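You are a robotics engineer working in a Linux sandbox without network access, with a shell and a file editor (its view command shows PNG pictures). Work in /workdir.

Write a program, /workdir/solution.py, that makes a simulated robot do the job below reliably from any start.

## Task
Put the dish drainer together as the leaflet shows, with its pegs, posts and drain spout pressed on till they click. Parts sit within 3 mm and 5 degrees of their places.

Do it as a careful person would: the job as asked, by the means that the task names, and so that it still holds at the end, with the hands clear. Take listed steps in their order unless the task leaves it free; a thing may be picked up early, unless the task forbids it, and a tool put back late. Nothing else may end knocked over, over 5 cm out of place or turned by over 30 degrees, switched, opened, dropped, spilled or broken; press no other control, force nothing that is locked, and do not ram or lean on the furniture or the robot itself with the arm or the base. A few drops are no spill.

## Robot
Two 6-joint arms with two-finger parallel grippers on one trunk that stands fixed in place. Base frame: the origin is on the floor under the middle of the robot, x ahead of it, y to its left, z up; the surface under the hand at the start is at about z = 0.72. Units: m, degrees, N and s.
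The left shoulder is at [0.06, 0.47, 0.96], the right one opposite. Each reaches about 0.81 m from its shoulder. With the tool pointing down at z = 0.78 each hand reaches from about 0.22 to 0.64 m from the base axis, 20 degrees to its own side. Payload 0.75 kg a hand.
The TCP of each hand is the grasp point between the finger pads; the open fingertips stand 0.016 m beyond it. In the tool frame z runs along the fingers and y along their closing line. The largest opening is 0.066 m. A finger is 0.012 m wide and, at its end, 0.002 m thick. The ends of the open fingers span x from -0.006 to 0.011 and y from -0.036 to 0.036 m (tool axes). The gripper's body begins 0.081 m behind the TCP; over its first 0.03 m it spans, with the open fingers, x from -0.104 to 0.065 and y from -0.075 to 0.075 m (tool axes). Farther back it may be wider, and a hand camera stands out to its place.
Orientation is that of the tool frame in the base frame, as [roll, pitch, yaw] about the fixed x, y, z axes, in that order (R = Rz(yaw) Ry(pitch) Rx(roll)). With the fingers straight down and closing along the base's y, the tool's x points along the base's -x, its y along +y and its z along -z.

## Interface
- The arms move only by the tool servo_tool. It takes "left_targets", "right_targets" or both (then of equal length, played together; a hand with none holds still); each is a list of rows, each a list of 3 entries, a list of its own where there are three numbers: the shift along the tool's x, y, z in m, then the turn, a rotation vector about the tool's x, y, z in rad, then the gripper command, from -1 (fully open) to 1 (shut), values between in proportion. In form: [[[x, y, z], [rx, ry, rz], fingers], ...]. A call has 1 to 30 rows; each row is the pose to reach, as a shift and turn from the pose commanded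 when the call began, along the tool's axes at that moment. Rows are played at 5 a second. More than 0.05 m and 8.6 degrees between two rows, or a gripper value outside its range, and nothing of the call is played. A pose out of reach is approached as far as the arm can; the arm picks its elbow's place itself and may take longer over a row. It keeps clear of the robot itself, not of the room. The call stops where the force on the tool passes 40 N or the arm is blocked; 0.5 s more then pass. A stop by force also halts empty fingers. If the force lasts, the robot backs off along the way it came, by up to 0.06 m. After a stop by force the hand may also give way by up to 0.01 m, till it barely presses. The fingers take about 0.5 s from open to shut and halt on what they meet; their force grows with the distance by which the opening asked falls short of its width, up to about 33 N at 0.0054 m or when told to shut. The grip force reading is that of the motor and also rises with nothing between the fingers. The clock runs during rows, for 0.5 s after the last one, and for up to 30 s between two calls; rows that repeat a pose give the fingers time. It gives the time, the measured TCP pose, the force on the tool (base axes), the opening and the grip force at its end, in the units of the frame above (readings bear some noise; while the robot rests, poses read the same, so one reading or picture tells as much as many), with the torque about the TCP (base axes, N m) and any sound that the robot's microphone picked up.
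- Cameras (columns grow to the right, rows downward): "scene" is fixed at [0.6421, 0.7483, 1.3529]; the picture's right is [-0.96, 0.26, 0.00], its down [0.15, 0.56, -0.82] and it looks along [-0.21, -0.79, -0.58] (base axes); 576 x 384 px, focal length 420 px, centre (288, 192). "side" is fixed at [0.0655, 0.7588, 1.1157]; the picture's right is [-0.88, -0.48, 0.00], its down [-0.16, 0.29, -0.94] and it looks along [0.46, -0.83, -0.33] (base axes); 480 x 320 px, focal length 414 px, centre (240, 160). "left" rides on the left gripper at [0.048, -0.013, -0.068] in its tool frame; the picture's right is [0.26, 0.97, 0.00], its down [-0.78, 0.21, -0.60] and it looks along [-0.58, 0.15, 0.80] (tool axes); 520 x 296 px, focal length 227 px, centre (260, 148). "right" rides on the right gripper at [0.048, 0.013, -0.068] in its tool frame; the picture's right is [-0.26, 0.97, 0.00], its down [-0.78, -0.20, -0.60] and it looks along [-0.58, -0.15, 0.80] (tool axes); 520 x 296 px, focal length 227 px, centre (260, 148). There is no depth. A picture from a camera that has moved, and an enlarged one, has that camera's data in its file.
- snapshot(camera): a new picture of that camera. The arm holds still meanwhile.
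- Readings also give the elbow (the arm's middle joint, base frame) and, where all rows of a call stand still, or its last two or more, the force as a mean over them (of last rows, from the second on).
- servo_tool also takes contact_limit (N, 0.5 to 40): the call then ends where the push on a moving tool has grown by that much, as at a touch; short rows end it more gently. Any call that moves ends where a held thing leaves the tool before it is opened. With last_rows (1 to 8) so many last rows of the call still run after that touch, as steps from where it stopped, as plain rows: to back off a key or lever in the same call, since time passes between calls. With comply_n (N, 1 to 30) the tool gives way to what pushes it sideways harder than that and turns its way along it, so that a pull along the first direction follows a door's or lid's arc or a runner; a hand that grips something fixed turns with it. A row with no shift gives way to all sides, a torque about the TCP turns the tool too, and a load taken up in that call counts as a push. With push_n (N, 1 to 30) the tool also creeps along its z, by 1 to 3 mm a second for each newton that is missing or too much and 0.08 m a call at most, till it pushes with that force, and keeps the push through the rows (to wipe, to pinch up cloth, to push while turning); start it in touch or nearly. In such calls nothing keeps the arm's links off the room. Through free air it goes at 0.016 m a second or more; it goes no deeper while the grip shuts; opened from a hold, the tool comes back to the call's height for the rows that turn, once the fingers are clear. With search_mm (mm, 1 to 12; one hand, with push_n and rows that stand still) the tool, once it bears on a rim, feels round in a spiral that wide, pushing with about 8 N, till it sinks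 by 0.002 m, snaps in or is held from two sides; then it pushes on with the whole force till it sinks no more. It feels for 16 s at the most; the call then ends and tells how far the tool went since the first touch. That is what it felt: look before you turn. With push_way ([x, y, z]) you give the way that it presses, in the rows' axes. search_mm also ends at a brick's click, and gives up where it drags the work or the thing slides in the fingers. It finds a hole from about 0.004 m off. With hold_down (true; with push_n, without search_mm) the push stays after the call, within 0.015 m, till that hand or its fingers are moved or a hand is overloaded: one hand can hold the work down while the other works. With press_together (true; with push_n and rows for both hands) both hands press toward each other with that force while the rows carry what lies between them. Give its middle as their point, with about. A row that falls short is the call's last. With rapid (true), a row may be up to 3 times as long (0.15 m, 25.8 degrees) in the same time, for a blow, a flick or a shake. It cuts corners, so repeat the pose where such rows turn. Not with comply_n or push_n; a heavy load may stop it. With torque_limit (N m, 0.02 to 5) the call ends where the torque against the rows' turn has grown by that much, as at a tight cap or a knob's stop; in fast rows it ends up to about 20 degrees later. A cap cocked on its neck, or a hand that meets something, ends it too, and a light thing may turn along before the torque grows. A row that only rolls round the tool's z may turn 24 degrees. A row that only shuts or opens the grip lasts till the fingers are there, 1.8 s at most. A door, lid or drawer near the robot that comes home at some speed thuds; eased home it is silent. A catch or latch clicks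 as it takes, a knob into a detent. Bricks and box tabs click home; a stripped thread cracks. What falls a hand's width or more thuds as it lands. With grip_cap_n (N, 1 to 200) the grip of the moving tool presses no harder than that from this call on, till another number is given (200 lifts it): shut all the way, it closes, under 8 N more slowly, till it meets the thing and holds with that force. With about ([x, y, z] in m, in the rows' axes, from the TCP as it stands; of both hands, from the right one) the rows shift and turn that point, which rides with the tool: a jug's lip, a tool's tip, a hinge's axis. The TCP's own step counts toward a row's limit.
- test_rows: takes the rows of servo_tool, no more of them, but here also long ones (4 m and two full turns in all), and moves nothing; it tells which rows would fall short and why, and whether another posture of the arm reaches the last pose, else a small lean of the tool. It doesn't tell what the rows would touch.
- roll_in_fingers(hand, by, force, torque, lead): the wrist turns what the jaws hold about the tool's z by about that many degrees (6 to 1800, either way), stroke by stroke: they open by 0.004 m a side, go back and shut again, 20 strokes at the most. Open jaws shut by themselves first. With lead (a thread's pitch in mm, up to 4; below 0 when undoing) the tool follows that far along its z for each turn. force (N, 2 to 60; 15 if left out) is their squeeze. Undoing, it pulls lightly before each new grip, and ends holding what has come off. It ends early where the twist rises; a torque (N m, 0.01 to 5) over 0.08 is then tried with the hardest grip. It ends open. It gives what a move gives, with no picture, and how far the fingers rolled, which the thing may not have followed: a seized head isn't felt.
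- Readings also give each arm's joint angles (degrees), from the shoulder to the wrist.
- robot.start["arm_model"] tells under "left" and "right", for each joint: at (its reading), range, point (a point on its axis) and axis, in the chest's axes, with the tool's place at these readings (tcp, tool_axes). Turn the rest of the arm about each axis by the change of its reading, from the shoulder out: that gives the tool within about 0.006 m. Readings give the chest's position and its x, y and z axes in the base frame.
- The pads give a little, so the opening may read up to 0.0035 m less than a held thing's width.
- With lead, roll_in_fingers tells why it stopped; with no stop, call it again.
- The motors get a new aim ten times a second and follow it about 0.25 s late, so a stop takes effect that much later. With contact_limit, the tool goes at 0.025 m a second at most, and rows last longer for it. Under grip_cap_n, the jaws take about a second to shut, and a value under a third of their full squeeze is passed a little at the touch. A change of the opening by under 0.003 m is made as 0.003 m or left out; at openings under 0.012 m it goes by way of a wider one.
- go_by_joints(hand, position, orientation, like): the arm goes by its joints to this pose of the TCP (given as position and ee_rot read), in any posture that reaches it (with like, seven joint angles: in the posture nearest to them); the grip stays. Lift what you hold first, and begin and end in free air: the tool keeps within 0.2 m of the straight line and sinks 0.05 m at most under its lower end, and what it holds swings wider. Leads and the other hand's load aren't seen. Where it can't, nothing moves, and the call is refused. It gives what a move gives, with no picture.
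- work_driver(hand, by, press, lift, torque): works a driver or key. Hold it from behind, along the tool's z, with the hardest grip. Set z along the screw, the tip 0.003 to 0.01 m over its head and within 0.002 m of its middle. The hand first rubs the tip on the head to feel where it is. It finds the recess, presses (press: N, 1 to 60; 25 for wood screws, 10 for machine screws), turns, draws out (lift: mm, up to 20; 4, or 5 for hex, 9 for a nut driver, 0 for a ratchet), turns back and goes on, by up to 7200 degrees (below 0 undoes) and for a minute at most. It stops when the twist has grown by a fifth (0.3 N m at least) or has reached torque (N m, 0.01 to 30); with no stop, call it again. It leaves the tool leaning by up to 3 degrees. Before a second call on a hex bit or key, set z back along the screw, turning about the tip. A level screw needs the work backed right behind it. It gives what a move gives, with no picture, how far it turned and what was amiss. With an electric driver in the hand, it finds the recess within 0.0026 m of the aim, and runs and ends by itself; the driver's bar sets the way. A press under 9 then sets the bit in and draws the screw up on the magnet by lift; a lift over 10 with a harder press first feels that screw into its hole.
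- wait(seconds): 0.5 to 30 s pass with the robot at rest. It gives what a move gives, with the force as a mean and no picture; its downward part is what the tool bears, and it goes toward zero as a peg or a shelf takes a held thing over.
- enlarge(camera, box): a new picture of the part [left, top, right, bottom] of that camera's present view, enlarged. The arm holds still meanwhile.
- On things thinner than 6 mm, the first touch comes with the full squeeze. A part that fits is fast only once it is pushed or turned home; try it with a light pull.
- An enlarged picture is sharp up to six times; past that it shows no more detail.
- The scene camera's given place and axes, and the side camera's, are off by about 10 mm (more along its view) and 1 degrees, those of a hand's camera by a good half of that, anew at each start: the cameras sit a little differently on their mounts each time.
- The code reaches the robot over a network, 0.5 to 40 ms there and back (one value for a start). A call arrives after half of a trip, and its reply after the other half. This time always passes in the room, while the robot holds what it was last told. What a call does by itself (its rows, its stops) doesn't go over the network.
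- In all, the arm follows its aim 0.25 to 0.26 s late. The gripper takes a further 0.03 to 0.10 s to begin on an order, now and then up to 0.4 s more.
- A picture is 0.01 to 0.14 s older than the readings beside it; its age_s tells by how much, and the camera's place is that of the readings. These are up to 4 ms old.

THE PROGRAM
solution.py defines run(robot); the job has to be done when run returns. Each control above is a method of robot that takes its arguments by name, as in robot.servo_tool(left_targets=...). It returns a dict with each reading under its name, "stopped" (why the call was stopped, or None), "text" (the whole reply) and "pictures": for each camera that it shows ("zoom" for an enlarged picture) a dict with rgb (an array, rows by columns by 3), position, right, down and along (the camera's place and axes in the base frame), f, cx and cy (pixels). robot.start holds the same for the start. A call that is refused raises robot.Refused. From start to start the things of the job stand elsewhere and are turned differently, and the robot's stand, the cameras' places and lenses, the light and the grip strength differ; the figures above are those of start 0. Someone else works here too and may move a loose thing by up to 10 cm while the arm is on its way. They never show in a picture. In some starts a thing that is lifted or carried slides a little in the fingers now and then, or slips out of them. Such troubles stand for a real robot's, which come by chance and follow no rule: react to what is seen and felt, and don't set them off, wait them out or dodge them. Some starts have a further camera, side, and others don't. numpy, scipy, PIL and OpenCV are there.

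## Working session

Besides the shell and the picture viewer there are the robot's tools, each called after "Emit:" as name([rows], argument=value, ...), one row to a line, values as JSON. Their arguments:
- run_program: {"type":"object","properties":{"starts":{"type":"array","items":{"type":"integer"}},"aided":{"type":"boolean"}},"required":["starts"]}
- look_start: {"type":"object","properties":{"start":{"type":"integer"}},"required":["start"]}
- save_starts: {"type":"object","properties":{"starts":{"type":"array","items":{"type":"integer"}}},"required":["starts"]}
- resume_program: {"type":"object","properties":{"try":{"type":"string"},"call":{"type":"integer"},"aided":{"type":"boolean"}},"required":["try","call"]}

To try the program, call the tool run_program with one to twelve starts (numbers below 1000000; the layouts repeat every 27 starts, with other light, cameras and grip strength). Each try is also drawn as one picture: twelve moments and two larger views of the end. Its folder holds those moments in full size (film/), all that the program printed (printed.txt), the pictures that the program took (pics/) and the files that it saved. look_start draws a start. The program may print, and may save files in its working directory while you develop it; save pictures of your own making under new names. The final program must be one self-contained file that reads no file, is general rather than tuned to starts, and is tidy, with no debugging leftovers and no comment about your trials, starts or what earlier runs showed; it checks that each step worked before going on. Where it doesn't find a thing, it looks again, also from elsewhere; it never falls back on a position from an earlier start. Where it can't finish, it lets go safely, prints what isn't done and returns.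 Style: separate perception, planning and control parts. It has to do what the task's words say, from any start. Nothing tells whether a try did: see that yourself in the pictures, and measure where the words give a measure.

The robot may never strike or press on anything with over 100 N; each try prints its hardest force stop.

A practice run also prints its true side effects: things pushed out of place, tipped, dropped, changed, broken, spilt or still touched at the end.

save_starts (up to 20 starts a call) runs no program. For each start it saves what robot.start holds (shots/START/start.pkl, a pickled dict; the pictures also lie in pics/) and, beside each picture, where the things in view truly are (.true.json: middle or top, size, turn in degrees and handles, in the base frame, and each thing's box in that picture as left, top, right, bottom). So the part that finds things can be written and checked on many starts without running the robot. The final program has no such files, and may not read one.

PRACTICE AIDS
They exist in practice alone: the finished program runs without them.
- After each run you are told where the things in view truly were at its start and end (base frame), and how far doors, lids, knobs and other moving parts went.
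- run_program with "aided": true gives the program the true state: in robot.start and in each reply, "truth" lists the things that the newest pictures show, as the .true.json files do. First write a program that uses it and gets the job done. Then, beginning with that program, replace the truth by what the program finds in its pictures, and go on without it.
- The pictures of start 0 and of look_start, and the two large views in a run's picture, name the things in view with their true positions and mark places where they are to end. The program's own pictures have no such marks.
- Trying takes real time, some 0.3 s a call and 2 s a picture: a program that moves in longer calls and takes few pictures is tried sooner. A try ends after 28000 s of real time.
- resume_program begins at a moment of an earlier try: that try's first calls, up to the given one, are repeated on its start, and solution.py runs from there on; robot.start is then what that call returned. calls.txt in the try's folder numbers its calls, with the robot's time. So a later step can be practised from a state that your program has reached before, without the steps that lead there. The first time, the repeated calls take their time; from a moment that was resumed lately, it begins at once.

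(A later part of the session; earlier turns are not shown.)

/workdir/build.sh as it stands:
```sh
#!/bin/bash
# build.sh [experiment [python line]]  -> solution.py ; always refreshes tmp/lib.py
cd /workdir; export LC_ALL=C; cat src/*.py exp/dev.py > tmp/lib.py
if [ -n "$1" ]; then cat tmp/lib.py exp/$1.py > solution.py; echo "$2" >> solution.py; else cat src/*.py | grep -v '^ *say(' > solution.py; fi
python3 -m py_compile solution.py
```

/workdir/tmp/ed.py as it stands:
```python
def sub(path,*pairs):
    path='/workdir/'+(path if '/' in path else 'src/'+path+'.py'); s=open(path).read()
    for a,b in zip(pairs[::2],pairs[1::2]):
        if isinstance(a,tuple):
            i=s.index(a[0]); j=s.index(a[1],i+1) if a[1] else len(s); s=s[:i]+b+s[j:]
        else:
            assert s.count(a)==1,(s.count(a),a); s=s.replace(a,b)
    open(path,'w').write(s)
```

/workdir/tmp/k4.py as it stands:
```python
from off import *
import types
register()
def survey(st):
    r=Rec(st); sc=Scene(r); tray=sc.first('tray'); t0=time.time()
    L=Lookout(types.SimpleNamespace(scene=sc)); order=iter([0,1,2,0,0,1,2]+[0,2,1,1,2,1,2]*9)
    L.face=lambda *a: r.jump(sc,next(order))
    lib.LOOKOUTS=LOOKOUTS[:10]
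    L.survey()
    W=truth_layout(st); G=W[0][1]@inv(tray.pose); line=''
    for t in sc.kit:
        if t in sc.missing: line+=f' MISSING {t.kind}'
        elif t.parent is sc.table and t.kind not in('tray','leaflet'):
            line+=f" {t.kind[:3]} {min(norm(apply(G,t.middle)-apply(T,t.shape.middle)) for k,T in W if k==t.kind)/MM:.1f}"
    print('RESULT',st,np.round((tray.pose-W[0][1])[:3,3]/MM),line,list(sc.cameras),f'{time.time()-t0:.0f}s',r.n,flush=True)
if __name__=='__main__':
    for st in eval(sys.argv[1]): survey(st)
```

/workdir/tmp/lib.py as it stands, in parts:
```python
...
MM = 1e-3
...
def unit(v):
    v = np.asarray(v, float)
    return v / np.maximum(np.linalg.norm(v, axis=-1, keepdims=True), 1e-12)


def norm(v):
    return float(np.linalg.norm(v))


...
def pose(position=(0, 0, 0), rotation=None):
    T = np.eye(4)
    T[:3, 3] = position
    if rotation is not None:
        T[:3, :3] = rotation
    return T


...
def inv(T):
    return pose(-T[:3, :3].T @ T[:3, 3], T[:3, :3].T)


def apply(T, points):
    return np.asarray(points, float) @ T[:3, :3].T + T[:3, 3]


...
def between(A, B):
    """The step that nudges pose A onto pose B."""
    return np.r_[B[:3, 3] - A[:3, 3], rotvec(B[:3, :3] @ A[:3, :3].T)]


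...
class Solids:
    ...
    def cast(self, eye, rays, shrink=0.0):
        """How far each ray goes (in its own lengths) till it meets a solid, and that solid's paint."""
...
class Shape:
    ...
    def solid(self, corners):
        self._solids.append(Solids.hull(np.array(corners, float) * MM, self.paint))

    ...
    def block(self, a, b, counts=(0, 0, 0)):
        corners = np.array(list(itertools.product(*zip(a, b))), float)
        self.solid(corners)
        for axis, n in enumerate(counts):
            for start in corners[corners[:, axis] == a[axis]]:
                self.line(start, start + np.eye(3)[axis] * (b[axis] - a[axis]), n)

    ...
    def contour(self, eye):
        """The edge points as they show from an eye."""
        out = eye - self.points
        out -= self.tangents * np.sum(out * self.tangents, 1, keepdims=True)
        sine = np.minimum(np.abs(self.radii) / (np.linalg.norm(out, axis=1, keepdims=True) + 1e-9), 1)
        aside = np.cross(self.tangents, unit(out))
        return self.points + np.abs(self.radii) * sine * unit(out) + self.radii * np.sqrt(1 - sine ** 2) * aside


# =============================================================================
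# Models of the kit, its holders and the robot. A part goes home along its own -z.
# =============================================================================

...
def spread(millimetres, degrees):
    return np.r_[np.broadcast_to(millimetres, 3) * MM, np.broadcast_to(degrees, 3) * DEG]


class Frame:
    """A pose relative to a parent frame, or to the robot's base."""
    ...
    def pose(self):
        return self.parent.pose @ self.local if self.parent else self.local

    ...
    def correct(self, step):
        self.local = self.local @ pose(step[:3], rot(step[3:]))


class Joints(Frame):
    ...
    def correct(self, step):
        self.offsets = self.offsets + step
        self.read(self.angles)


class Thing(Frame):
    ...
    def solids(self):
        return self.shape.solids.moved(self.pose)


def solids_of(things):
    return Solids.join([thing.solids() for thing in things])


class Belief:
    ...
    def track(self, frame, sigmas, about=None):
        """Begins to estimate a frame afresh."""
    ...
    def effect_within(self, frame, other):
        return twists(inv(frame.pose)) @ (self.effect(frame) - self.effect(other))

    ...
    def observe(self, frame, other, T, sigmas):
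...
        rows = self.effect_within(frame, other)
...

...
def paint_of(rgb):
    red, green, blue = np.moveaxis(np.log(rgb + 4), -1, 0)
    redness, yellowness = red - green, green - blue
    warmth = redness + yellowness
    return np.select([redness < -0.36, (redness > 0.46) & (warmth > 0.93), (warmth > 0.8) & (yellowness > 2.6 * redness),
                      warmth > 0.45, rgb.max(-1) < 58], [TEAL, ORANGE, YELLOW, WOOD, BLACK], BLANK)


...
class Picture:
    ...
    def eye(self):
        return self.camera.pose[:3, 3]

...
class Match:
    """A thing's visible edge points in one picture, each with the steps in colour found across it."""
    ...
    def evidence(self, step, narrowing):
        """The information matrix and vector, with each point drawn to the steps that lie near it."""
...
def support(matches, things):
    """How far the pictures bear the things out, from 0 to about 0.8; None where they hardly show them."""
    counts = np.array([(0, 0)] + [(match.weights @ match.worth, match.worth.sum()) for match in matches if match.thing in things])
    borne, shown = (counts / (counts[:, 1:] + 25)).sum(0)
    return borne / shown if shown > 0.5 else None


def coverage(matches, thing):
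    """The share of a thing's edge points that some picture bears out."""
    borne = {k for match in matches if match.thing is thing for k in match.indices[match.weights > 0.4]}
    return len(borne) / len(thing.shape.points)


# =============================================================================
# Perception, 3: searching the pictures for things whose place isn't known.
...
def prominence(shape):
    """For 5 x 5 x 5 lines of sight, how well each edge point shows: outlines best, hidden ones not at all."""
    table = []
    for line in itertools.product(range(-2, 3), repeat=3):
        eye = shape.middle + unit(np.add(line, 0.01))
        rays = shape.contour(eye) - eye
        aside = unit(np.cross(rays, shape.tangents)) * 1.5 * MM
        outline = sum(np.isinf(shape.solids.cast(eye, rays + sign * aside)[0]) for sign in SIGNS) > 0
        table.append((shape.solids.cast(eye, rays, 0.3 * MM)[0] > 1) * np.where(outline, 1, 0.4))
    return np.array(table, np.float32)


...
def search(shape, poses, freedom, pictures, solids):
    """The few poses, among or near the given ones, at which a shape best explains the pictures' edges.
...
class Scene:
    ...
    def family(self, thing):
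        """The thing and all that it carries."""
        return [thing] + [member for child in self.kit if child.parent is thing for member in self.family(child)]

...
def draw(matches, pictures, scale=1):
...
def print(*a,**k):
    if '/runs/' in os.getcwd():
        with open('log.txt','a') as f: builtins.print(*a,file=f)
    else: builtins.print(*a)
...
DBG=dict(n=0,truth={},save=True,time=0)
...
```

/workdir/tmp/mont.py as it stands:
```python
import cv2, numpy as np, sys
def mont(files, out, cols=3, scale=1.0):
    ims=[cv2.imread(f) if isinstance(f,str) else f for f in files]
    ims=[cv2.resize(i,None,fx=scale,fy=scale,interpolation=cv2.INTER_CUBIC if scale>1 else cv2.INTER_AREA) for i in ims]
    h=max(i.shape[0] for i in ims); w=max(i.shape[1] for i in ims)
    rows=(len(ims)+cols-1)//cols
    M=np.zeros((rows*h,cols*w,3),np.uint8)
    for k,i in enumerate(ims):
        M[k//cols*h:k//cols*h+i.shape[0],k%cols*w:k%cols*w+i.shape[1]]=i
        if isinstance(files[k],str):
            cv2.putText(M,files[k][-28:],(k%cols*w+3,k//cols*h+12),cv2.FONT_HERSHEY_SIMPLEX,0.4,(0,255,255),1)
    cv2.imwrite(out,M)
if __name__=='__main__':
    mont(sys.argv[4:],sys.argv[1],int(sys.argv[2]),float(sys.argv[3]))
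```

```bash
cd /workdir/tmp && python3 - <<'E'
from ed import sub
sub('e_belief',('    def observe(self','    def saved'),'''    def observe(self, frame, other, T, sigmas):
        """Takes a frame, judged from another, to have the pose T, give or take so much."""
        rows = self.effect_within(frame, other)
        link, own = self.cov @ rows.T, rows @ self.cov @ rows.T
        self.correct(link @ np.linalg.solve(own + np.diag(sigmas / 5) ** 2, between(pose(), inv(frame.pose) @ T)))
        self.cov = self.cov - link @ np.linalg.solve(own + np.diag(sigmas) ** 2, link.T)

''')
sub('d_models','''    s.solid(sheet + [(x + 5.2, y, z - 3) for x, y, z in sheet])
    s.block((5, -210, 0), (192, 210, 1.5))
''','''    s.solid(sheet + [(x + 5.2, y, z - 3) for x, y, z in sheet])
    s.block((5, -210, 0), (192, 210, 1.5))
    s.solid([(x, y, z) for y in (-190, 190) for x, z in ((5, 0), (192, 0), (150, 255))])
''')
sub('g_scene','''        return (support(matches, self.family(thing)) or 0) * min(coverage(matches, thing) / 0.4, 1)
''','''        due = 0.65 if len(pictures) > 1 and thing.parent is self.table else 0.3
        return (support(matches, self.family(thing)) or 0) * min(coverage(matches, thing) / due, 1)
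''','CONVINCING, DOUBTFUL = 0.5, 0.36','CONVINCING, DOUBTFUL = 0.55, 0.36')
E
cd .. && ./build.sh main && cd tmp && (python3 k4.py "STARTS[:5]" > o1 & python3 k4.py "STARTS[5:]" > o2; wait; cat o1 o2 | grep RESULT | sed "s/\['left.*\]//"); cat > st.py <<'E'
import re,collections,sys
T=collections.defaultdict(list);F=collections.defaultdict(list)
for l in sys.stdin:
    m=re.search(r'\] (FOUND|no) ([a-z ]+) (.*)',l)
    if m:
        v=max(map(float,re.findall(r'(?:^| )(0\.\d\d)',m[3].split('[')[0])),default=0)
        (T if m[1]=='FOUND' else F)[m[2]].append(v)
for k in T: print(k,'found',sorted(T[k])[:8],'rej',sorted(F[k])[::-1][:6])
E
cat o1 o2 | python3 st.py
```

```text
RESULT 8 [0. 2. 0.]  peg 0.2 hoo 0.5 div 0.2 MISSING cup rai 0.6 rai 0.6 spo 0.7  135s 256
RESULT 33 [ 1. -2. -2.]  peg 0.9 hoo 0.4 div 0.4 cup 0.6 rai 0.5 rai 0.6 spo 1.4  89s 181
RESULT 50 [-1.  1. -1.]  peg 1.1 hoo 0.4 div 0.8 cup 0.4 rai 0.6 rai 0.6 spo 0.9  105s 201
RESULT 28 [ 2. -3.  1.]  peg 0.6 hoo 0.4 div 0.4 cup 1.1 rai 0.8 rai 0.6 spo 0.4  86s 189
RESULT 41 [ 3. -0.  4.]  peg 1.5 hoo 0.8 div 1.9 cup 2.6 rai 0.7 rai 1.7 spo 0.5  107s 199
RESULT 46 [-2.  1.  2.]  peg 1.4 hoo 0.4 div 0.2 cup 0.2 rai 0.6 rai 0.8 spo 1.5  90s 144
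RESULT 32 [ 5.  4. -1.]  peg 0.6 hoo 0.8 div 0.4 MISSING cup rai 0.4 rai 1.1 spo 0.2  119s 190
RESULT 53 [0. 0. 3.]  peg 0.5 hoo 0.6 div 0.5 cup 0.5 rai 0.8 rai 0.7 spo 0.7  99s 154
RESULT 45 [-3.  5.  0.]  peg 0.6 hoo 0.5 div 0.4 MISSING cup rai 0.3 rai 0.9 spo 0.6  129s 199
RESULT 30 [-0.  5.  0.]  peg 0.6 hoo 0.2 div 0.3 MISSING cup rai 0.5 rai 0.2 spo 0.5  126s 218
tray found [0.56, 0.56, 0.57, 0.58, 0.59, 0.59, 0.6, 0.61] rej [0.55, 0.53, 0.5, 0.48]
leaflet found [0.74, 0.76, 0.76, 0.79, 0.8, 0.8, 0.81, 0.82] rej [0.4, 0.31, 0.29, 0.21, 0.15, 0.14]
hoop board found [0.71, 0.74, 0.74, 0.74, 0.74, 0.74, 0.75, 0.76] rej []
rail found [0.64, 0.66, 0.66, 0.67, 0.69, 0.69, 0.7, 0.72] rej [0.43, 0.35, 0.3, 0.24, 0.23, 0.22]
divider stand found [0.58, 0.66, 0.69, 0.7, 0.71, 0.72, 0.73, 0.74] rej [0.44, 0.0]
peg board found [0.76, 0.76, 0.77, 0.78, 0.78, 0.78, 0.78, 0.79] rej []
spout found [0.58, 0.66, 0.68, 0.68, 0.68, 0.73, 0.74, 0.75] rej [0.28, 0.26, 0.2, 0.19, 0.17, 0.13]
cup found [0.55, 0.56, 0.57, 0.58, 0.69, 0.73] rej [0.52, 0.52, 0.51, 0.5, 0.5, 0.49]
```

```bash
cd /workdir/tmp && python3 - <<'E'
from ed import sub
sub('c_shape','''        return self.points + np.abs(self.radii) * sine * unit(out) + self.radii * np.sqrt(1 - sine ** 2) * aside
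''','''        return self.points + np.abs(self.radii) * sine * unit(out) + self.radii * np.sqrt(1 - sine ** 2) * aside

    def shows(self, eye):
        """Which of the edge points the shape doesn't itself hide from an eye."""
        return self.solids.cast(eye, self.contour(eye) - eye, 0.3 * MM)[0] > 1
''')
sub('fa_find','table.append((shape.solids.cast(eye, rays, 0.3 * MM)[0] > 1) * np.where','table.append(shape.shows(eye) * np.where')
sub('f_vision',('def coverage(',None),'''def coverage(matches, thing):
    """Of the edge points that a thing turns to the cameras, the share that some picture bears out."""
    own = [match for match in matches if match.thing is thing]
    borne = {k for match in own for k in match.indices[match.weights > 0.4]}
    turned = np.any([thing.shape.shows(apply(inv(thing.pose), match.picture.eye)) for match in own], 0)
    return len(borne) / max(turned.sum(), 1)
''')
sub('g_scene','due = 0.65 if len(pictures) > 1 and thing.parent is self.table else 0.3','due = 0.68 if len(pictures) > 1 and thing.parent is self.table else 0.35')
E
cd .. && ./build.sh main && cd tmp && (python3 k4.py "[8,32]" > o1 & python3 k4.py "[45,30]" > o2; wait; cat o1 o2 | grep "RESULT\|FOUND cup" | sed "s/\['left.*\]//" | cut -c1-200)
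```

```text
[0s L-1] FOUND cup 0.65(le.66 sc.65 si.67 c0.75) 0.63(le.63 sc.61 si.64 c0.68) [325 184 757] yaw -135 up 1.00 5s
RESULT 8 [ 0. -2. -0.]  peg 0.6 hoo 0.5 div 0.3 cup 0.7 rai 0.4 rai 0.3 spo 0.6  107s 226
[0s L-1] FOUND cup 0.71(le.78 ri.64 sc.69 si.74 c0.71) 0.63(le.74 ri.60 sc.69 si.69 c0.63) [472 457 756] yaw -178 up 1.00 4s
RESULT 32 [ 3. 14.  2.]  peg 1.2 hoo 0.9 div 2.2 cup 1.5 rai 0.9 rai 1.9 spo 1.3  77s 149
[0s L-1] FOUND cup 0.56(le.69 ri.75 sc.08 si.73 c0.84) 0.50(le.61 ri.65 sc.07 si.68 c0.71) [326 293 758] yaw 97 up 1.00 5s
RESULT 45 [-5.  5.  2.]  peg 1.0 hoo 0.6 div 0.4 cup 0.7 rai 0.5 rai 1.1 spo 1.1  93s 156
[0s L-1] FOUND cup 0.61(le.58 ri.68 sc.62 si.56 c0.68) 0.52(le.51 ri.63 sc.59 si.50 c0.64) [589 290 756] yaw 160 up 1.00 4s
RESULT 30 [-0.  4. -0.]  peg 0.9 hoo 0.3 div 0.4 cup 0.4 rai 0.6 rai 0.3 spo 0.5  79s 167
```

Emit:
run_program(starts=[27,36], aided=true)

```text
start 27: the program ran to its end; ended at 1006 s after 1123 calls; force stops 0; side effects: none; picture: runs/023_start27/film.png
truly, at the start (base frame, m): plate hoop middle [0.54, 0.28, 0.775], turned -90.0 degrees; plate hoop middle [0.54, 0.248, 0.775], turned -90.0 degrees; plate hoop middle [0.54, 0.216, 0.775], turned -90.0 degrees; plate hoop middle [0.54, 0.184, 0.775], turned -90.0 degrees; cutlery cup middle [0.423, 0.39, 0.757], turned 16.0 degrees; orange divider middle [0.4, 0.28, 0.774], turned -90.0 degrees; side rail middle [0.341, -0.214, 0.726], turned -87.0 degrees; side rail middle [0.637, -0.077, 0.726], turned -93.0 degrees; yellow tumbler peg middle [0.534, -0.318, 0.778], turned -90.0 degrees; yellow tumbler peg middle [0.534, -0.37, 0.778], turned -90.0 degrees; yellow tumbler peg middle [0.534, -0.422, 0.778], turned -90.0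 degrees; white corner post middle [0.586, -0.292, 0.772], turned -90.0 degrees; white corner post middle [0.586, -0.344, 0.772], turned -90.0 degrees; white corner post middle [0.586, -0.396, 0.772], turned -90.0 degrees; white corner post middle [0.586, -0.448, 0.772], turned -90.0 degrees; grey drain spout middle [0.469, -0.248, 0.73], turned -5.0 degrees
truly, at the end (base frame, m): plate hoop middle [0.481, -0.058, 0.783], turned -88.0 degrees; plate hoop middle [0.48, -0.028, 0.783], turned -88.0 degrees; plate hoop middle [0.479, 0.005, 0.783], turned -88.0 degrees; plate hoop middle [0.479, 0.035, 0.783], turned -88.0 degrees; cutlery cup middle [0.423, 0.39, 0.757], turned 16.0 degrees; orange divider middle [0.4, 0.28, 0.774], turned -90.0 degrees; side rail middle [0.341, -0.214, 0.726], turned -87.0 degrees; side rail middle [0.637, -0.077, 0.726], turned -93.0 degrees; yellow tumbler peg middle [0.522, -0.108, 0.791], turned -163.0 degrees; yellow tumbler peg middle [0.402, -0.451, 0.77], turned -90.0 degrees; yellow tumbler peg middle [0.534, -0.422, 0.778], turned -90.0 degrees; white corner post middle [0.586, -0.292, 0.772], turned -90.0 degrees; white corner post middle [0.586, -0.344, 0.772], turned -90.0 degrees; white corner post middle [0.586, -0.396, 0.772], turned -90.0 degrees; white corner post middle [0.586, -0.448, 0.772], turned -90.0 degrees; grey drain spout middle [0.485, -0.249, 0.729], turned -88.0 degrees

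start 36: the program ran to its end; ended at 848 s after 953 calls; force stops 1, the hardest at 52 N; side effects: dd peg2 is still touched; picture: runs/023_start36/film.png
truly, at the start (base frame, m): plate hoop middle [0.49, 0.33, 0.775], turned -90.0 degrees; plate hoop middle [0.49, 0.298, 0.775], turned -90.0 degrees; plate hoop middle [0.49, 0.266, 0.775], turned -90.0 degrees; plate hoop middle [0.49, 0.234, 0.775], turned -90.0 degrees; cutlery cup middle [0.295, 0.292, 0.757], turned 1.0 degrees; orange divider middle [0.35, 0.33, 0.774], turned -90.0 degrees; side rail middle [0.283, 0.01, 0.726], turned -87.0 degrees; side rail middle [0.582, 0.061, 0.726], turned -92.0 degrees; yellow tumbler peg middle [0.484, -0.268, 0.778], turned -90.0 degrees; yellow tumbler peg middle [0.484, -0.32, 0.778], turned -90.0 degrees; yellow tumbler peg middle [0.484, -0.372, 0.778], turned -90.0 degrees; white corner post middle [0.536, -0.242, 0.772], turned -90.0 degrees; white corner post middle [0.536, -0.294, 0.772], turned -90.0 degrees; white corner post middle [0.536, -0.346, 0.772], turned -90.0 degrees; white corner post middle [0.536, -0.398, 0.772], turned -90.0 degrees; grey drain spout middle [0.711, -0.333, 0.73], turned -164.0 degrees
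truly, at the end (base frame, m): plate hoop middle [0.339, -0.391, 0.804], turned 33.0 degrees; plate hoop middle [0.365, -0.375, 0.813], turned 33.0 degrees; plate hoop middle [0.392, -0.358, 0.821], turned -147.0 degrees; plate hoop middle [0.418, -0.342, 0.829], turned -147.0 degrees; cutlery cup middle [0.295, 0.292, 0.757], turned 1.0 degrees; orange divider middle [0.35, 0.33, 0.774], turned -90.0 degrees; side rail middle [0.283, 0.01, 0.726], turned -87.0 degrees; side rail middle [0.582, 0.061, 0.726], turned -92.0 degrees; yellow tumbler peg middle [0.438, -0.281, 0.844], turned -45.0 degrees; yellow tumbler peg middle [0.477, -0.35, 0.856], turned 91.0 degrees; yellow tumbler peg middle [0.365, -0.412, 1.081], turned -83.0 degrees; white corner post middle [0.543, -0.24, 0.773], turned -91.0 degrees; white corner post middle [0.543, -0.296, 0.772], turned -83.0 degrees; white corner post middle [0.55, -0.344, 0.775], turned -79.0 degrees; white corner post middle [0.543, -0.394, 0.773], turned -101.0 degrees; grey drain spout middle [0.711, -0.333, 0.73], turned -164.0 degrees
```

```bash
cd /workdir; cat > tmp/lg.sh <<'E'
#!/bin/bash
# compact log: lg.sh folder
grep -v "\] aim\|\] peck\|\] sink\|\] seen\|\] sunk\|\] press\|\] scan\|FOUND tray\|\] no [a-z ]* 0.[0-3]" $1/log.txt | sed -E 's/\(le[^)]*\)|\(ri[^)]*\)|\(sc[^)]*\)//g; s/ q \[[^]]*\]//g; s/ +/ /g; s/truth-est/T-e/' | cut -c1-${2:-150}
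E
chmod +x tmp/lg.sh; tmp/lg.sh runs/023_start27 | head -60
```

```text
[62s L1] FOUND hoop board 0.75 0.75 [537 230 733] yaw 180 up 1.00 13s
[62s L1] FOUND divider stand 0.74 [397 278 733] yaw -0 up 1.00 6s
[62s L1] FOUND rail 0.76 0.78 0.78 [ 336 -215 726] yaw -87 up 1.00 16s
[62s L1] FOUND rail 0.76 0.76 [634 -79 725] yaw -93 up 1.00 12s
[100s L2] FOUND cup 0.69 0.64 [420 390 757] yaw 106 up 1.00 11s
[125s L3] FOUND peg board 0.79 [ 554 -371 730] yaw -0 up 1.00 10s
[125s L3] FOUND spout 0.76 [ 463 -248 730] yaw -5 up -0.06 6s
[145s L4] FOUND leaflet 0.82 [792 55 853] yaw 5 up 1.00 9s
[145s L5] ===== hoop 1 l tilt 28 roll -20 at [0, 0, 88] -> l tilt 28 roll -20
[161s L8] follow hoop [0.76, 0.82] True
[208s L15] DONE hoop [ 0.33 -0.07 -0.13] [-0.1 0.18 0.04] T-e [ 3.85 1.12 -0.59] tilt 0 yaw -90.0
[208s L16] ===== hoop 0 l tilt 22 roll -20 at [0, 0, 88] -> l tilt 22 roll -20
[253s L26] NOT YET hoop [-0.03 0.48 -0.17] [ 4.34 0.22 -0.06] T-e [ 3.07 1.21 -0.41] tilt 5 yaw -90.0
[289s L33] DONE hoop [ 0.02 -0.24 -0.1 ] [ 1.49 0.03 -0.06] T-e [ 2.79 0.78 -0.4 ] tilt 2 yaw -90.0
[289s L34] ===== hoop 0 l tilt 14 roll -10 at [0, 0, 88] -> l tilt 14 roll -10
[302s L37] follow hoop [0.75, 0.81] True
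[348s L46] DONE hoop [-0.48 0.27 -0.05] [-0.13 0.21 -0.05] T-e [ 1.75 1.45 -0.05] tilt 0 yaw -90.0
[348s L47] ===== hoop 0 l tilt 10 roll 0 at [0, 0, 88] -> l tilt 10 roll -0
[356s L50] follow hoop [0.76, 0.8] True
[391s L57] DONE hoop [-0.11 0.44 0.01] [-0.04 0.16 0.08] T-e [1.29 1.38 0.06] tilt 0 yaw -90.0
[391s L59] follow rail [-1, -1] True
[391s L59] ===== peg 0 r tilt 10 roll 0 at [0, 0, 70] -> r tilt 10 roll -0
Trying the peg again: the peg sticks on its way in
[456s L69] ===== peg 0 r tilt 10 roll 0 at [0, 0, 71] -> r tilt 11 roll 0
 TEXT ['heard: snap']
[487s L80] follow peg [0.57, 0.71] True
[487s L80] DONE peg [0.04 0.05 0.34] [-0.16 -0.08 0.27] T-e [ 0.56 1.8 -0.51] tilt 0 yaw -164.0
[487s L81] ===== peg 0 r tilt 0 roll -0 at [0, 0, 70] -> r tilt 0 roll -0
Trying the peg again: the peg sticks on its way in
[529s L91] follow tray [0.16, 0.17] False
[529s L92] follow spout [0.0, 0.0] False
[544s L93] no tray 0.46 14s
[559s L94] no tray 0.49 14s
[576s L95] no tray 0.48 15s
[591s L96] no tray 0.47 12s
[604s L97] no tray 0.46 16s
[632s L99] no tray 0.46 14s
[647s L100] no tray 0.49 14s
[663s L101] no tray 0.46 15s
[694s L103] no tray 0.48 14s
[710s L104] no tray 0.47 15s
[726s L105] no tray 0.50 12s
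[740s L106] no tray 0.48 10s
[818s L111] no tray 0.46 14s
[853s L113] no tray 0.49 13s
[868s L114] no tray 0.49 12s
[884s L115] no tray 0.48 10s
[896s L116] no tray 0.49 12s
Trying the peg again: the tray isn't to be found
Trying the peg again: the tray isn't to be found
Trying the peg again: the tray isn't to be found
Trying the peg again: the tray isn't to be found
Trying the peg again: the tray isn't to be found
Trying the peg again: the tray isn't to be found
Trying the peg again: the tray isn't to be found
Trying the peg again: the tray isn't to be found
Trying the peg again: the tray isn't to be found
[962s L128] ===== peg 0 r tilt 20 roll 0 at [0, 0, 71] -> r tilt 0 roll -0
Not done: peg, peg, cup, divider, spout, post, post, post, post, rail, rail
real 1819.9967863559723
```

```bash
cd /workdir && awk '/391s L59\] =====/{f=1} /follow tray/{exit} f' runs/023_start27/log.txt | sed -E 's/ +/ /g; s/truth-est/T-e/; s/ tilt [0-9]+ yaw.*//' | cut -c1-140 | head -70; sed -n 1,5p runs/023_start27/calls.txt
```

```text
[391s L59] ===== peg 0 r tilt 10 roll 0 q [14, 40, 80, 11, 61, -111] at [0, 0, 70] -> r tilt 10 roll -0 q [39, 54, 50, 1, 64, -7]
[444s L66] aim w 14.7 F [3. 3. 3.] off [-1.53 1.03 17.21] [0.36 0.38 0.01] sup 0.66 T-e [ 0.68 1.22 -0.27]
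[444s L66] aim w 14.7 F [-4. -4. 1.] off [-1.4 0.7 17.02] [0.31 0.35 0.01] sup 0.66 T-e [ 0.98 1.32 -0.08]
[445s L66] aim w 14.7 F [-4. -4. 2.] off [-1.4 0.69 16.92] [0.31 0.34 0.01] sup 0.66 T-e [0.98 1.32 0.02]
[446s L66] aim w 14.7 F [-12. -10. -0.] off [ 0.22 -0.89 14.33] [-0.16 -0.16 -0.01] sup 0.66 T-e [ 1.15 1.5 -0.39]
[447s L66] aim w 14.7 F [ 6. 6. -0.] off [-0.57 -0.75 15.03] [-0.28 -0.04 -0.01] sup 0.66 T-e [ 0.91 1.81 -0.09]
[447s L66] peck w 14.7 F [11. 11. 0.] off [-0.84 -0.33 13.89] [-0.13 0.07 -0.01] sup 0.66 T-e [1.62 0.64 0.04]
[448s L66] peck w 14.7 F [2. 1. 1.] off [-0.05 -0.42 11.37] [-0.04 0.13 -0.01] sup 0.66 T-e [ 1.78 1.48 -0.43]
[449s L66] peck w 14.7 F [-3. -4. 3.] off [-0.49 0.19 10.78] [-0.04 0.09 -0.01] sup 0.66 T-e [1.17 1. 0.16]
[449s L67] seen w 14.7 F [-3. -4. 3.] off [-0.34 0.3 10.82] [-0.19 -0.02 -0.01] sup 0.62 T-e [1.86 1.04 0.11]
[450s L67] sink 2 w 14.7 F [13. 11. 0.] off [-0.93 1.18 10.61] [0.3 0.33 0.02] sup 0.62 T-e [ 1.42 0.76 -0.67]
[451s L67] sink 4 w 14.7 F [-2. -1. 4.] off [-0.49 0.83 10.42] [0.26 0.29 0.01] sup 0.62 T-e [ 0.72 1.16 -0.49]
[452s L67] sink 6 w 14.7 F [-8. -7. 6.] off [-0.4 0.63 9.94] [0.07 0.17 0. ] sup 0.62 T-e [ 0.76 1.15 -0.01]
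[452s L68] sunk w 14.7 F [-8. -7. 6.] off [-0.09 -0.04 10.13] [-0.38 -0.03 -0.02] sup 0.68 T-e [ 0.99 1.3 -0.19]
Trying the peg again: the peg sticks on its way in
[456s L69] ===== peg 0 r tilt 10 roll 0 q [40, 52, 47, -2, 69, 10] at [0, 0, 71] -> r tilt 11 roll 0 q [39, 54, 51, 2, 63, -7]
[466s L72] aim w 14.7 F [10. 9. -1.] off [-1.45 1.96 19.27] [0.33 0.18 0.06] sup 0.65 T-e [ 0.71 1.14 -0.42]
[466s L72] aim w 14.7 F [ 3. 3. -2.] off [-0.93 0.73 19.11] [0.06 0.09 0.06] sup 0.65 T-e [ 0.55 1.83 -0.26]
[467s L72] aim w 14.7 F [11. 10. -2.] off [-0.72 0.33 15.29] [0.11 0.11 0.06] sup 0.65 T-e [ 0.92 1.17 -0.45]
[468s L72] peck w 14.7 F [ 0. -0. 2.] off [-0.15 0.94 15.08] [0.26 0.01 0.11] sup 0.65 T-e [ 0.33 1.5 -0.23]
[469s L72] peck w 14.7 F [2. 2. 5.] off [-0.09 1.35 14.36] [0.33 0.01 0.1 ] sup 0.65 T-e [ 0.98 1.47 -0.52]
[469s L72] peck w 14.7 F [4. 2. 4.] off [-0.13 1.36 11.34] [0.43 0.07 0.03] sup 0.65 T-e [ 0.04 1.5 -0.49]
[469s L73] seen w 14.7 F [4. 2. 4.] off [ 0.4 -0.16 11.23] [-0.65 -0.32 0.04] sup 0.67 T-e [ 0.51 1.86 -0.39]
[471s L73] sink 0 w 14.7 F [12. 10. -2.] off [ 0.21 0.1 10.38] [ 0.02 -0.02 0.02] sup 0.67 T-e [ 0.81 2. -0.54]
[472s L73] sink 2 w 14.7 F [-9. -8. 3.] off [ 0.12 0.68 10.26] [ 0.08 -0. 0.01] sup 0.67 T-e [ 0.31 1.8 -0.43]
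[472s L73] sink 1 w 14.7 F [7. 5. 8.] off [-0.39 1.45 9.74] [0.18 0.09 0. ] sup 0.67 T-e [ 0.76 2.22 -0.9 ]
[473s L73] sink 0 w 14.7 F [-0. 2. 0.] off [-0.31 0.96 8.05] [ 0.09 0.12 -0.06] sup 0.67 T-e [ 0.13 1.41 -0.21]
[474s L73] sink 2 w 14.7 F [-1. -0. 4.] off [-0.3 0.97 7.95] [0.1 0.1 0. ] sup 0.67 T-e [ 0.13 1.42 -0.11]
[475s L73] sink 1 w 14.7 F [-8. -7. 3.] off [-0.35 0.53 6.65] [ 0.21 -0.12 0.13] sup 0.67 T-e [0.71 1.32 0.19]
[475s L73] sink 3 w 14.7 F [-2. -0. 4.] off [-0.33 0.62 6.66] [0.01 0. 0.11] sup 0.67 T-e [0.43 1.37 0.18]
[476s L73] sink 5 w 14.7 F [2. 1. 5.] off [-0.41 0.73 6.56] [0.02 0.06 0.11] sup 0.67 T-e [0.33 1.32 0.28]
[477s L73] sink 7 w 14.7 F [2. 0. 6.] off [-0.41 0.73 6.56] [0.02 0.06 0.11] sup 0.67 T-e [0.33 1.32 0.28]
[477s L74] sunk w 14.7 F [2. 0. 6.] off [ 0.06 -0. 6.88] [-0.65 -0.3 0.08] sup 0.66 T-e [ 0.4 1.52 -0.05]
[478s L75] press 9 [489.31 -51.82] -0.2 [ 2. -5.6 -1.3] w 14.7 F [10. 8. 3.] off [ 0.02 -0.01 6.43] [-0.34 -0.2 0. ] sup 0.69 T-e [ 0.67 1.6
[479s L76] press 13 [489.44 -51.79] -0.2 [ 1.9 -6.8 -1.3] w 14.7 F [9. 7. 6.] off [-0.02 -0.02 6.43] [-0.1 -0.03 -0.07] sup 0.67 T-e [ 0.72 
[480s L77] press 17 [489.37 -51.78] -0.1 [ 2.6 -4.8 -2.1] w 14.7 F [4. 3. 8.] off [ 0.03 -0. 6.18] [0.71 0.36 0.11] sup 0.68 T-e [ 0.35 1.34
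[481s L78] press 21 [489.34 -51.76] -0.1 [ 1.9 -5.4 -2.2] w 14.7 F [-6. -5. 19.] off [-0.03 0.07 4.4 ] [0.67 0.4 0.16] sup 0.66 T-e [ 0.28 2
 TEXT ['heard: snap']
[482s L79] press 25 [489.51 -51.81] -0.1 [ 1.9 -4.9 -1.5] w 14.7 F [-4. -4. 20.] off [0.04 0.09 0.35] [0.69 0.37 0.24] sup 0.65 T-e [ 0.09 2
[487s L80] follow peg [0.57, 0.71] True
[487s L80] DONE peg [0.04 0.05 0.34] [-0.16 -0.08 0.27] T-e [ 0.56 1.8 -0.51]
[487s L81] ===== peg 0 r tilt 0 roll -0 q [12, 37, 86, 0, 56, 11] at [0, 0, 70] -> r tilt 0 roll -0 q [45, 48, 62, 0, 69, 44]
[519s L88] aim w 14.6 F [11. 10. -3.] off [ 0.48 0.25 17.08] [-0.03 -0.11 -0.44] sup 0.75 T-e [0.37 2.05 0.05]
[520s L88] peck w 14.6 F [3. 1. 3.] off [-0.18 0.67 13.65] [ 0.22 0.1 -0.37] sup 0.75 T-e [0.43 1.55 0.48]
[520s L88] peck w 14.6 F [-4. -4. 2.] off [ 0.16 -0.18 11.27] [-0.07 -0.01 -0.33] sup 0.75 T-e [ 0.82 2.05 -0.13]
[520s L89] seen w 14.6 F [-4. -4. 2.] off [ 0.27 0.21 11.13] [ 0.22 -0.05 -0.34] sup 0.54 T-e [0.71 2.06 0.01]
[522s L89] sink 2 w 14.6 F [1. 0. 5.] off [ 0.32 0.67 11.02] [ 0.29 0.04 -0.38] sup 0.54 T-e [0.31 1.98 0.12]
[522s L89] sink 4 w 14.6 F [-2. -2. 4.] off [ 0.16 0.72 10.62] [ 0.3 0.1 -0.25] sup 0.54 T-e [0.32 1.86 0.52]
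[523s L89] sink 3 w 14.6 F [-4. -5. 6.] off [0.2 0.7 9.72] [ 0.24 0.09 -0.25] sup 0.54 T-e [0.27 1.88 0.42]
[524s L89] sink 5 w 14.6 F [-9. -8. 7.] off [0.17 0.72 9.33] [ 0.17 0.09 -0.26] sup 0.54 T-e [ 0.21 1.81 -0.19]
[525s L89] sink 7 w 14.6 F [0. 1. 9.] off [-0.15 0.9 9.22] [ 0.24 0.1 -0.24] sup 0.54 T-e [ 0.27 1.48 -0.08]
[525s L90] sunk w 14.6 F [0. 1. 9.] off [-0.1 0.36 9.35] [ 0.1 0.03 -0.25] sup 0.57 T-e [ 0.72 1.73 -0.15]
Trying the peg again: the peg sticks on its way in
1 0.8 s go_by_joints
2 1.5 s go_by_joints
3 7.0 s servo_tool
4 10.9 s servo_tool
5 15.9 s servo_tool
```

```bash
cd /workdir && grep "no tray" runs/023_start27/log.txt | head -3; tmp/lg.sh runs/023_start36 130| grep -v FOUND | head -34; ls runs/023_start27/miss* | head -20 | tr '\n' ' '; f=$(ls runs/023_start27/miss094*tray* | head -1); python3 tmp/mont.py tmp/a.png 1 0.8 $f
```

```text
[544s L93] no tray 0.46(le.41 ri.45 sc.43 si.53 c0.85)  14s
[559s L94] no tray 0.49(le.65 ri.47 sc.43 si.53 c0.85)  14s
[576s L95] no tray 0.48(le.47 ri.44 sc.44 si.53 c0.84)  15s
[156s L5] ===== hoop 0 l tilt 10 roll 10 at [0, 0, 88] -> l tilt 10 roll 10
[213s L15] follow hoop [0.22, 0.65] True
[213s L15] NOT YET hoop [ 0.18 -1.15 0. ] [-5.1 -0.14 0.06] T-e [-3.9 -1.47 0.34] tilt 5 yaw 90.0
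[229s L20] follow hoop [0.7, 0.73] True
[237s L22] follow hoop [0.31, 0.66] True
[237s L22] NOT YET hoop [ 0.5 -1.54 -0.25] [-5.25 -0.26 -0.01] T-e [-4.06 -1.31 0.56] tilt 5 yaw 90.0
[251s L28] DONE hoop [-0.43 0.17 -0.3 ] [ 0.16 -0. -0.21] T-e [-3.45 -1.72 0.49] tilt 0 yaw 90.0
[251s L29] ===== hoop 0 l tilt 10 roll -0 at [0, 0, 88] -> l tilt 10 roll 0
[318s L39] DONE hoop [ 0.34 -0.13 -0.22] [ 0.04 0.16 -0.08] T-e [-4.49 -1.29 0.96] tilt 0 yaw 90.0
[318s L40] follow spout [-1, -1] True
[318s L40] ===== hoop 0 l tilt 0 roll -0 at [0, 0, 88] -> l tilt 0 roll -0
[368s L50] DONE hoop [-0.25 -0.07 -0.15] [-0.12 -0.08 0.03] T-e [-5.25 -1.26 0.89] tilt 0 yaw -90.0
[368s L52] ===== hoop 0 l tilt 0 roll -0 at [0, 0, 88] -> l tilt 0 roll -0
[411s L62] DONE hoop [-0.43 -0.06 -0.19] [-0.11 0.17 -0.04] T-e [-4.91 -1.64 0.93] tilt 0 yaw -90.0
[411s L63] ===== peg 0 r tilt 9 roll 0 at [0, 0, 70] -> r tilt 10 roll -0
 TEXT ['heard: snap']
[476s L76] DONE peg [-0.05 0. 0.6 ] [ 0.44 0.5 -0.09] T-e [-4.81 -1.4 -0.07] tilt 1 yaw -165.0
[476s L77] ===== peg 0 r tilt 1 roll -1 at [0, 0, 70] -> r tilt 0 roll -0
[523s L86] follow peg [0.51, 0.55] True
[524s L87] follow peg [0.42, 0.43] True
 TEXT ['heard: snap']
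[531s L90] DONE peg [0.12 0.12 0.57] [-0.18 -0.25 0.24] T-e [-4.51 -1.62 0.06] tilt 0 yaw -30.0
[531s L91] ===== peg 0 r tilt 0 roll -0 at [0, 0, 70] -> r tilt 0 roll -0
[585s L102] follow peg [0.33, 0.32] False
[585s L102] no peg 0.51 8s
Trying the peg again: the peg isn't to be made out in the hand
[592s L103] follow tray [0.15, 0.1] False
Trying the peg again: the tray isn't to be found
Trying the peg again: the tray isn't to be found
Trying the peg again: the tray isn't to be found
Trying the peg again: the tray isn't to be found
Trying the peg again: the tray isn't to be found
Trying the peg again: the tray isn't to be found
Trying the peg again: the tray isn't to be found
runs/023_start27/miss002_1_spout.jpg runs/023_start27/miss003_2_spout.jpg runs/023_start27/miss092_3_tray.jpg runs/023_start27/miss093_4_spout.jpg runs/023_start27/miss094_5_tray.jpg runs/023_start27/miss094_6_spout.jpg runs/023_start27/miss094_7_spout.jpg runs/023_start27/miss095_10_spout.jpg runs/023_start27/miss095_8_tray.jpg runs/023_start27/miss095_9_spout.jpg runs/023_start27/miss096_11_tray.jpg runs/023_start27/miss096_12_spout.jpg runs/023_start27/miss096_13_spout.jpg runs/023_start27/miss097_14_tray.jpg runs/023_start27/miss097_15_spout.jpg runs/023_start27/miss097_16_spout.jpg runs/023_start27/miss098_17_tray.jpg runs/023_start27/miss098_18_spout.jpg runs/023_start27/miss098_19_spout.jpg runs/023_start27/miss099_20_tray.jpg 
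```

View /workdir/tmp/a.png

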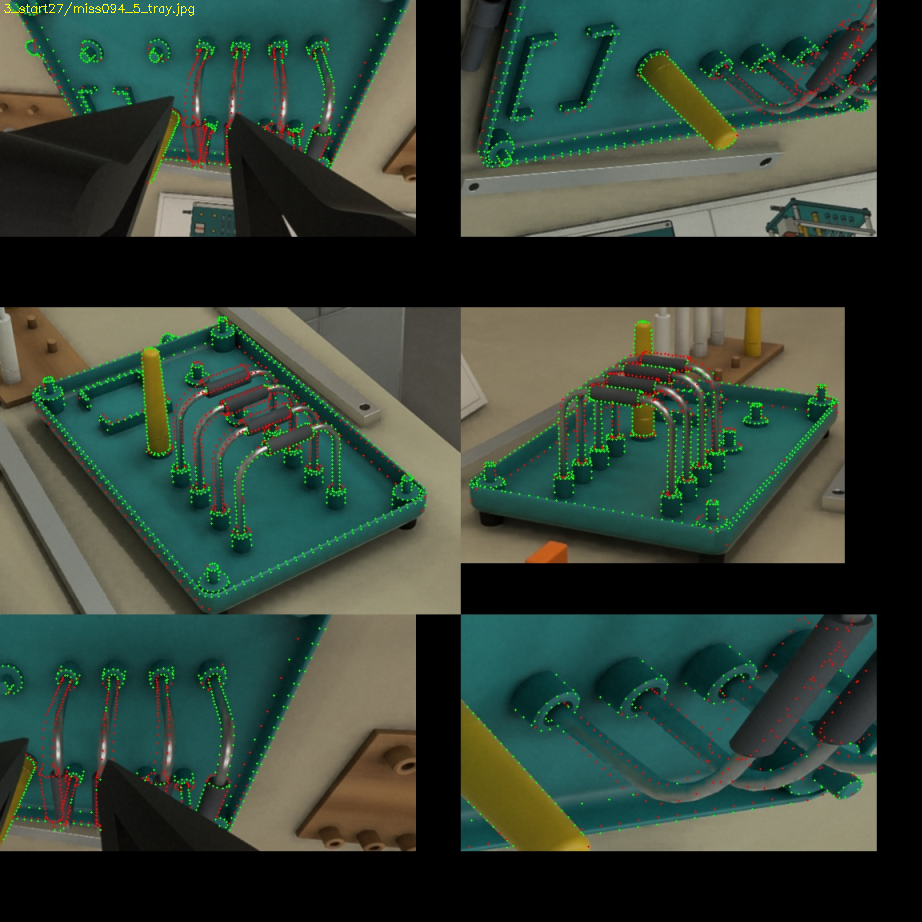

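```bash
cd /workdir && awk '/531s L91\] =====/{f=1} /follow tray/{exit} f' runs/023_start36/log.txt | sed -E 's/ +/ /g; s/truth-est/T-e/; s/ yaw.*//' | cut -c1-140 | tail -12; f=$(ls runs/023_start36/miss103*peg* | head -1); python3 tmp/mont.py tmp/a.png 1 0.8 $f
```

```text
[579s L101] sink 2 w 14.6 F [-5. -5. 3.] off [-0.68 -0.13 9.59] [ 0.19 -0. -0.02] sup 0.70 T-e [-4.52 -1.32 -0.22] tilt 1
[579s L101] sink 1 w 14.6 F [1. 1. 7.] off [-0.43 -0.15 9.02] [ 0.07 0.2 -0.02] sup 0.70 T-e [-4.6 -1.9 0.35] tilt 0
[580s L101] sink 3 w 14.6 F [-2. -1. 6.] off [-0.61 -0.12 8.73] [ 0.09 0.27 -0.03] sup 0.70 T-e [-4.61 -2.02 -0.36] tilt 0
[581s L101] sink 2 w 14.6 F [-4. -4. 7.] off [-0.75 -0.13 7.71] [ 0.09 0.23 -0.02] sup 0.70 T-e [-4.61 -2.19 -0.34] tilt 1
[582s L101] sink 4 w 14.6 F [-4. -4. 6.] off [-0.74 -0.13 7.61] [ 0.09 0.22 -0.02] sup 0.70 T-e [-4.61 -2.19 -0.24] tilt 1
[582s L101] sink 3 w 14.6 F [-1. 0. 7.] off [-0.74 -0.13 6.91] [ 0.08 0.22 -0.02] sup 0.70 T-e [-4.61 -1.19 0.46] tilt 1
[583s L101] sink 5 w 14.6 F [-4. -3. 8.] off [-0.84 -0.14 6.71] [ 0.08 0.22 -0.02] sup 0.70 T-e [-4.61 -1.29 -0.34] tilt 1
[584s L101] sink 7 w 14.6 F [-4. -3. 10.] off [-1.12 -0.01 6.33] [ 0.1 0.28 -0.03] sup 0.70 T-e [-4.72 -1.52 0.04] tilt 1
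[584s L102] sunk w 14.6 F [-4. -3. 10.] off [0.16 0.06 6.24] [ 0.2 -1.04 -0.05] sup 0.53 T-e [-4.73 -1.34 0.14] tilt 1
[585s L102] follow peg [0.33, 0.32] False
[585s L102] no peg 0.51(le.53 ri.18 sc.65 si.71 c0.69) 8s
Trying the peg again: the peg isn't to be made out in the hand
```

View /workdir/tmp/a.png

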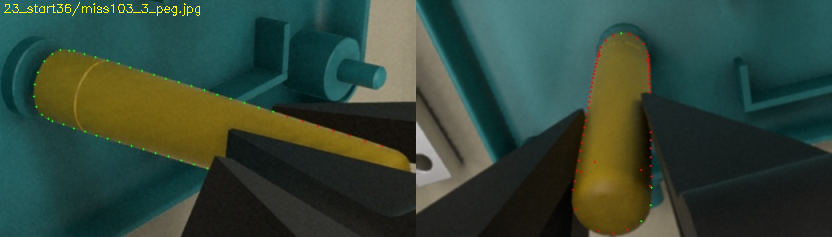

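```bash
cd /workdir/tmp && cat > lk.py <<'E'
from lib import *
import sys
DBG['save']=False
def load(path):
    P,S=pickle.load(open(path,'rb')); B=Belief()
    pics=[Picture(dict(p,rgb=cv2.imdecode(p['rgb'],1)),str(k),Frame(p['pose'])) for k,p in enumerate(P)]
    return B,pics,[Thing(k,T) for k,T in S]
E
cat > k6.py <<'E'
from lk import *
B,pics,S=load('../runs/023_start36/look102.pkl'); p=pics[1]
peg=min((t for t in S if t.kind=='peg'),key=lambda t:norm(t.middle-p.eye)); B.track(peg,spread(.1,.1))
m=Match(B,p,peg,solids_of(S),0); m.evidence(np.zeros(6),0)
pal=np.array([[200,200,200],[200,200,0],[0,255,255],[0,120,255],[40,80,140],[0,0,0],[0,0,0],[0,0,0],[0,0,0]],np.uint8)
a=draw([m],[p],3)[0][:700,450:1200]; b=cv2.resize(pal[paint_of(p.rgb)],None,fx=3,fy=3,interpolation=0)[:700,450:1200]
cv2.imwrite('a.png',np.hstack([a,b])); print(p.f)
E
python3 k6.py
```

```text
489.5
```

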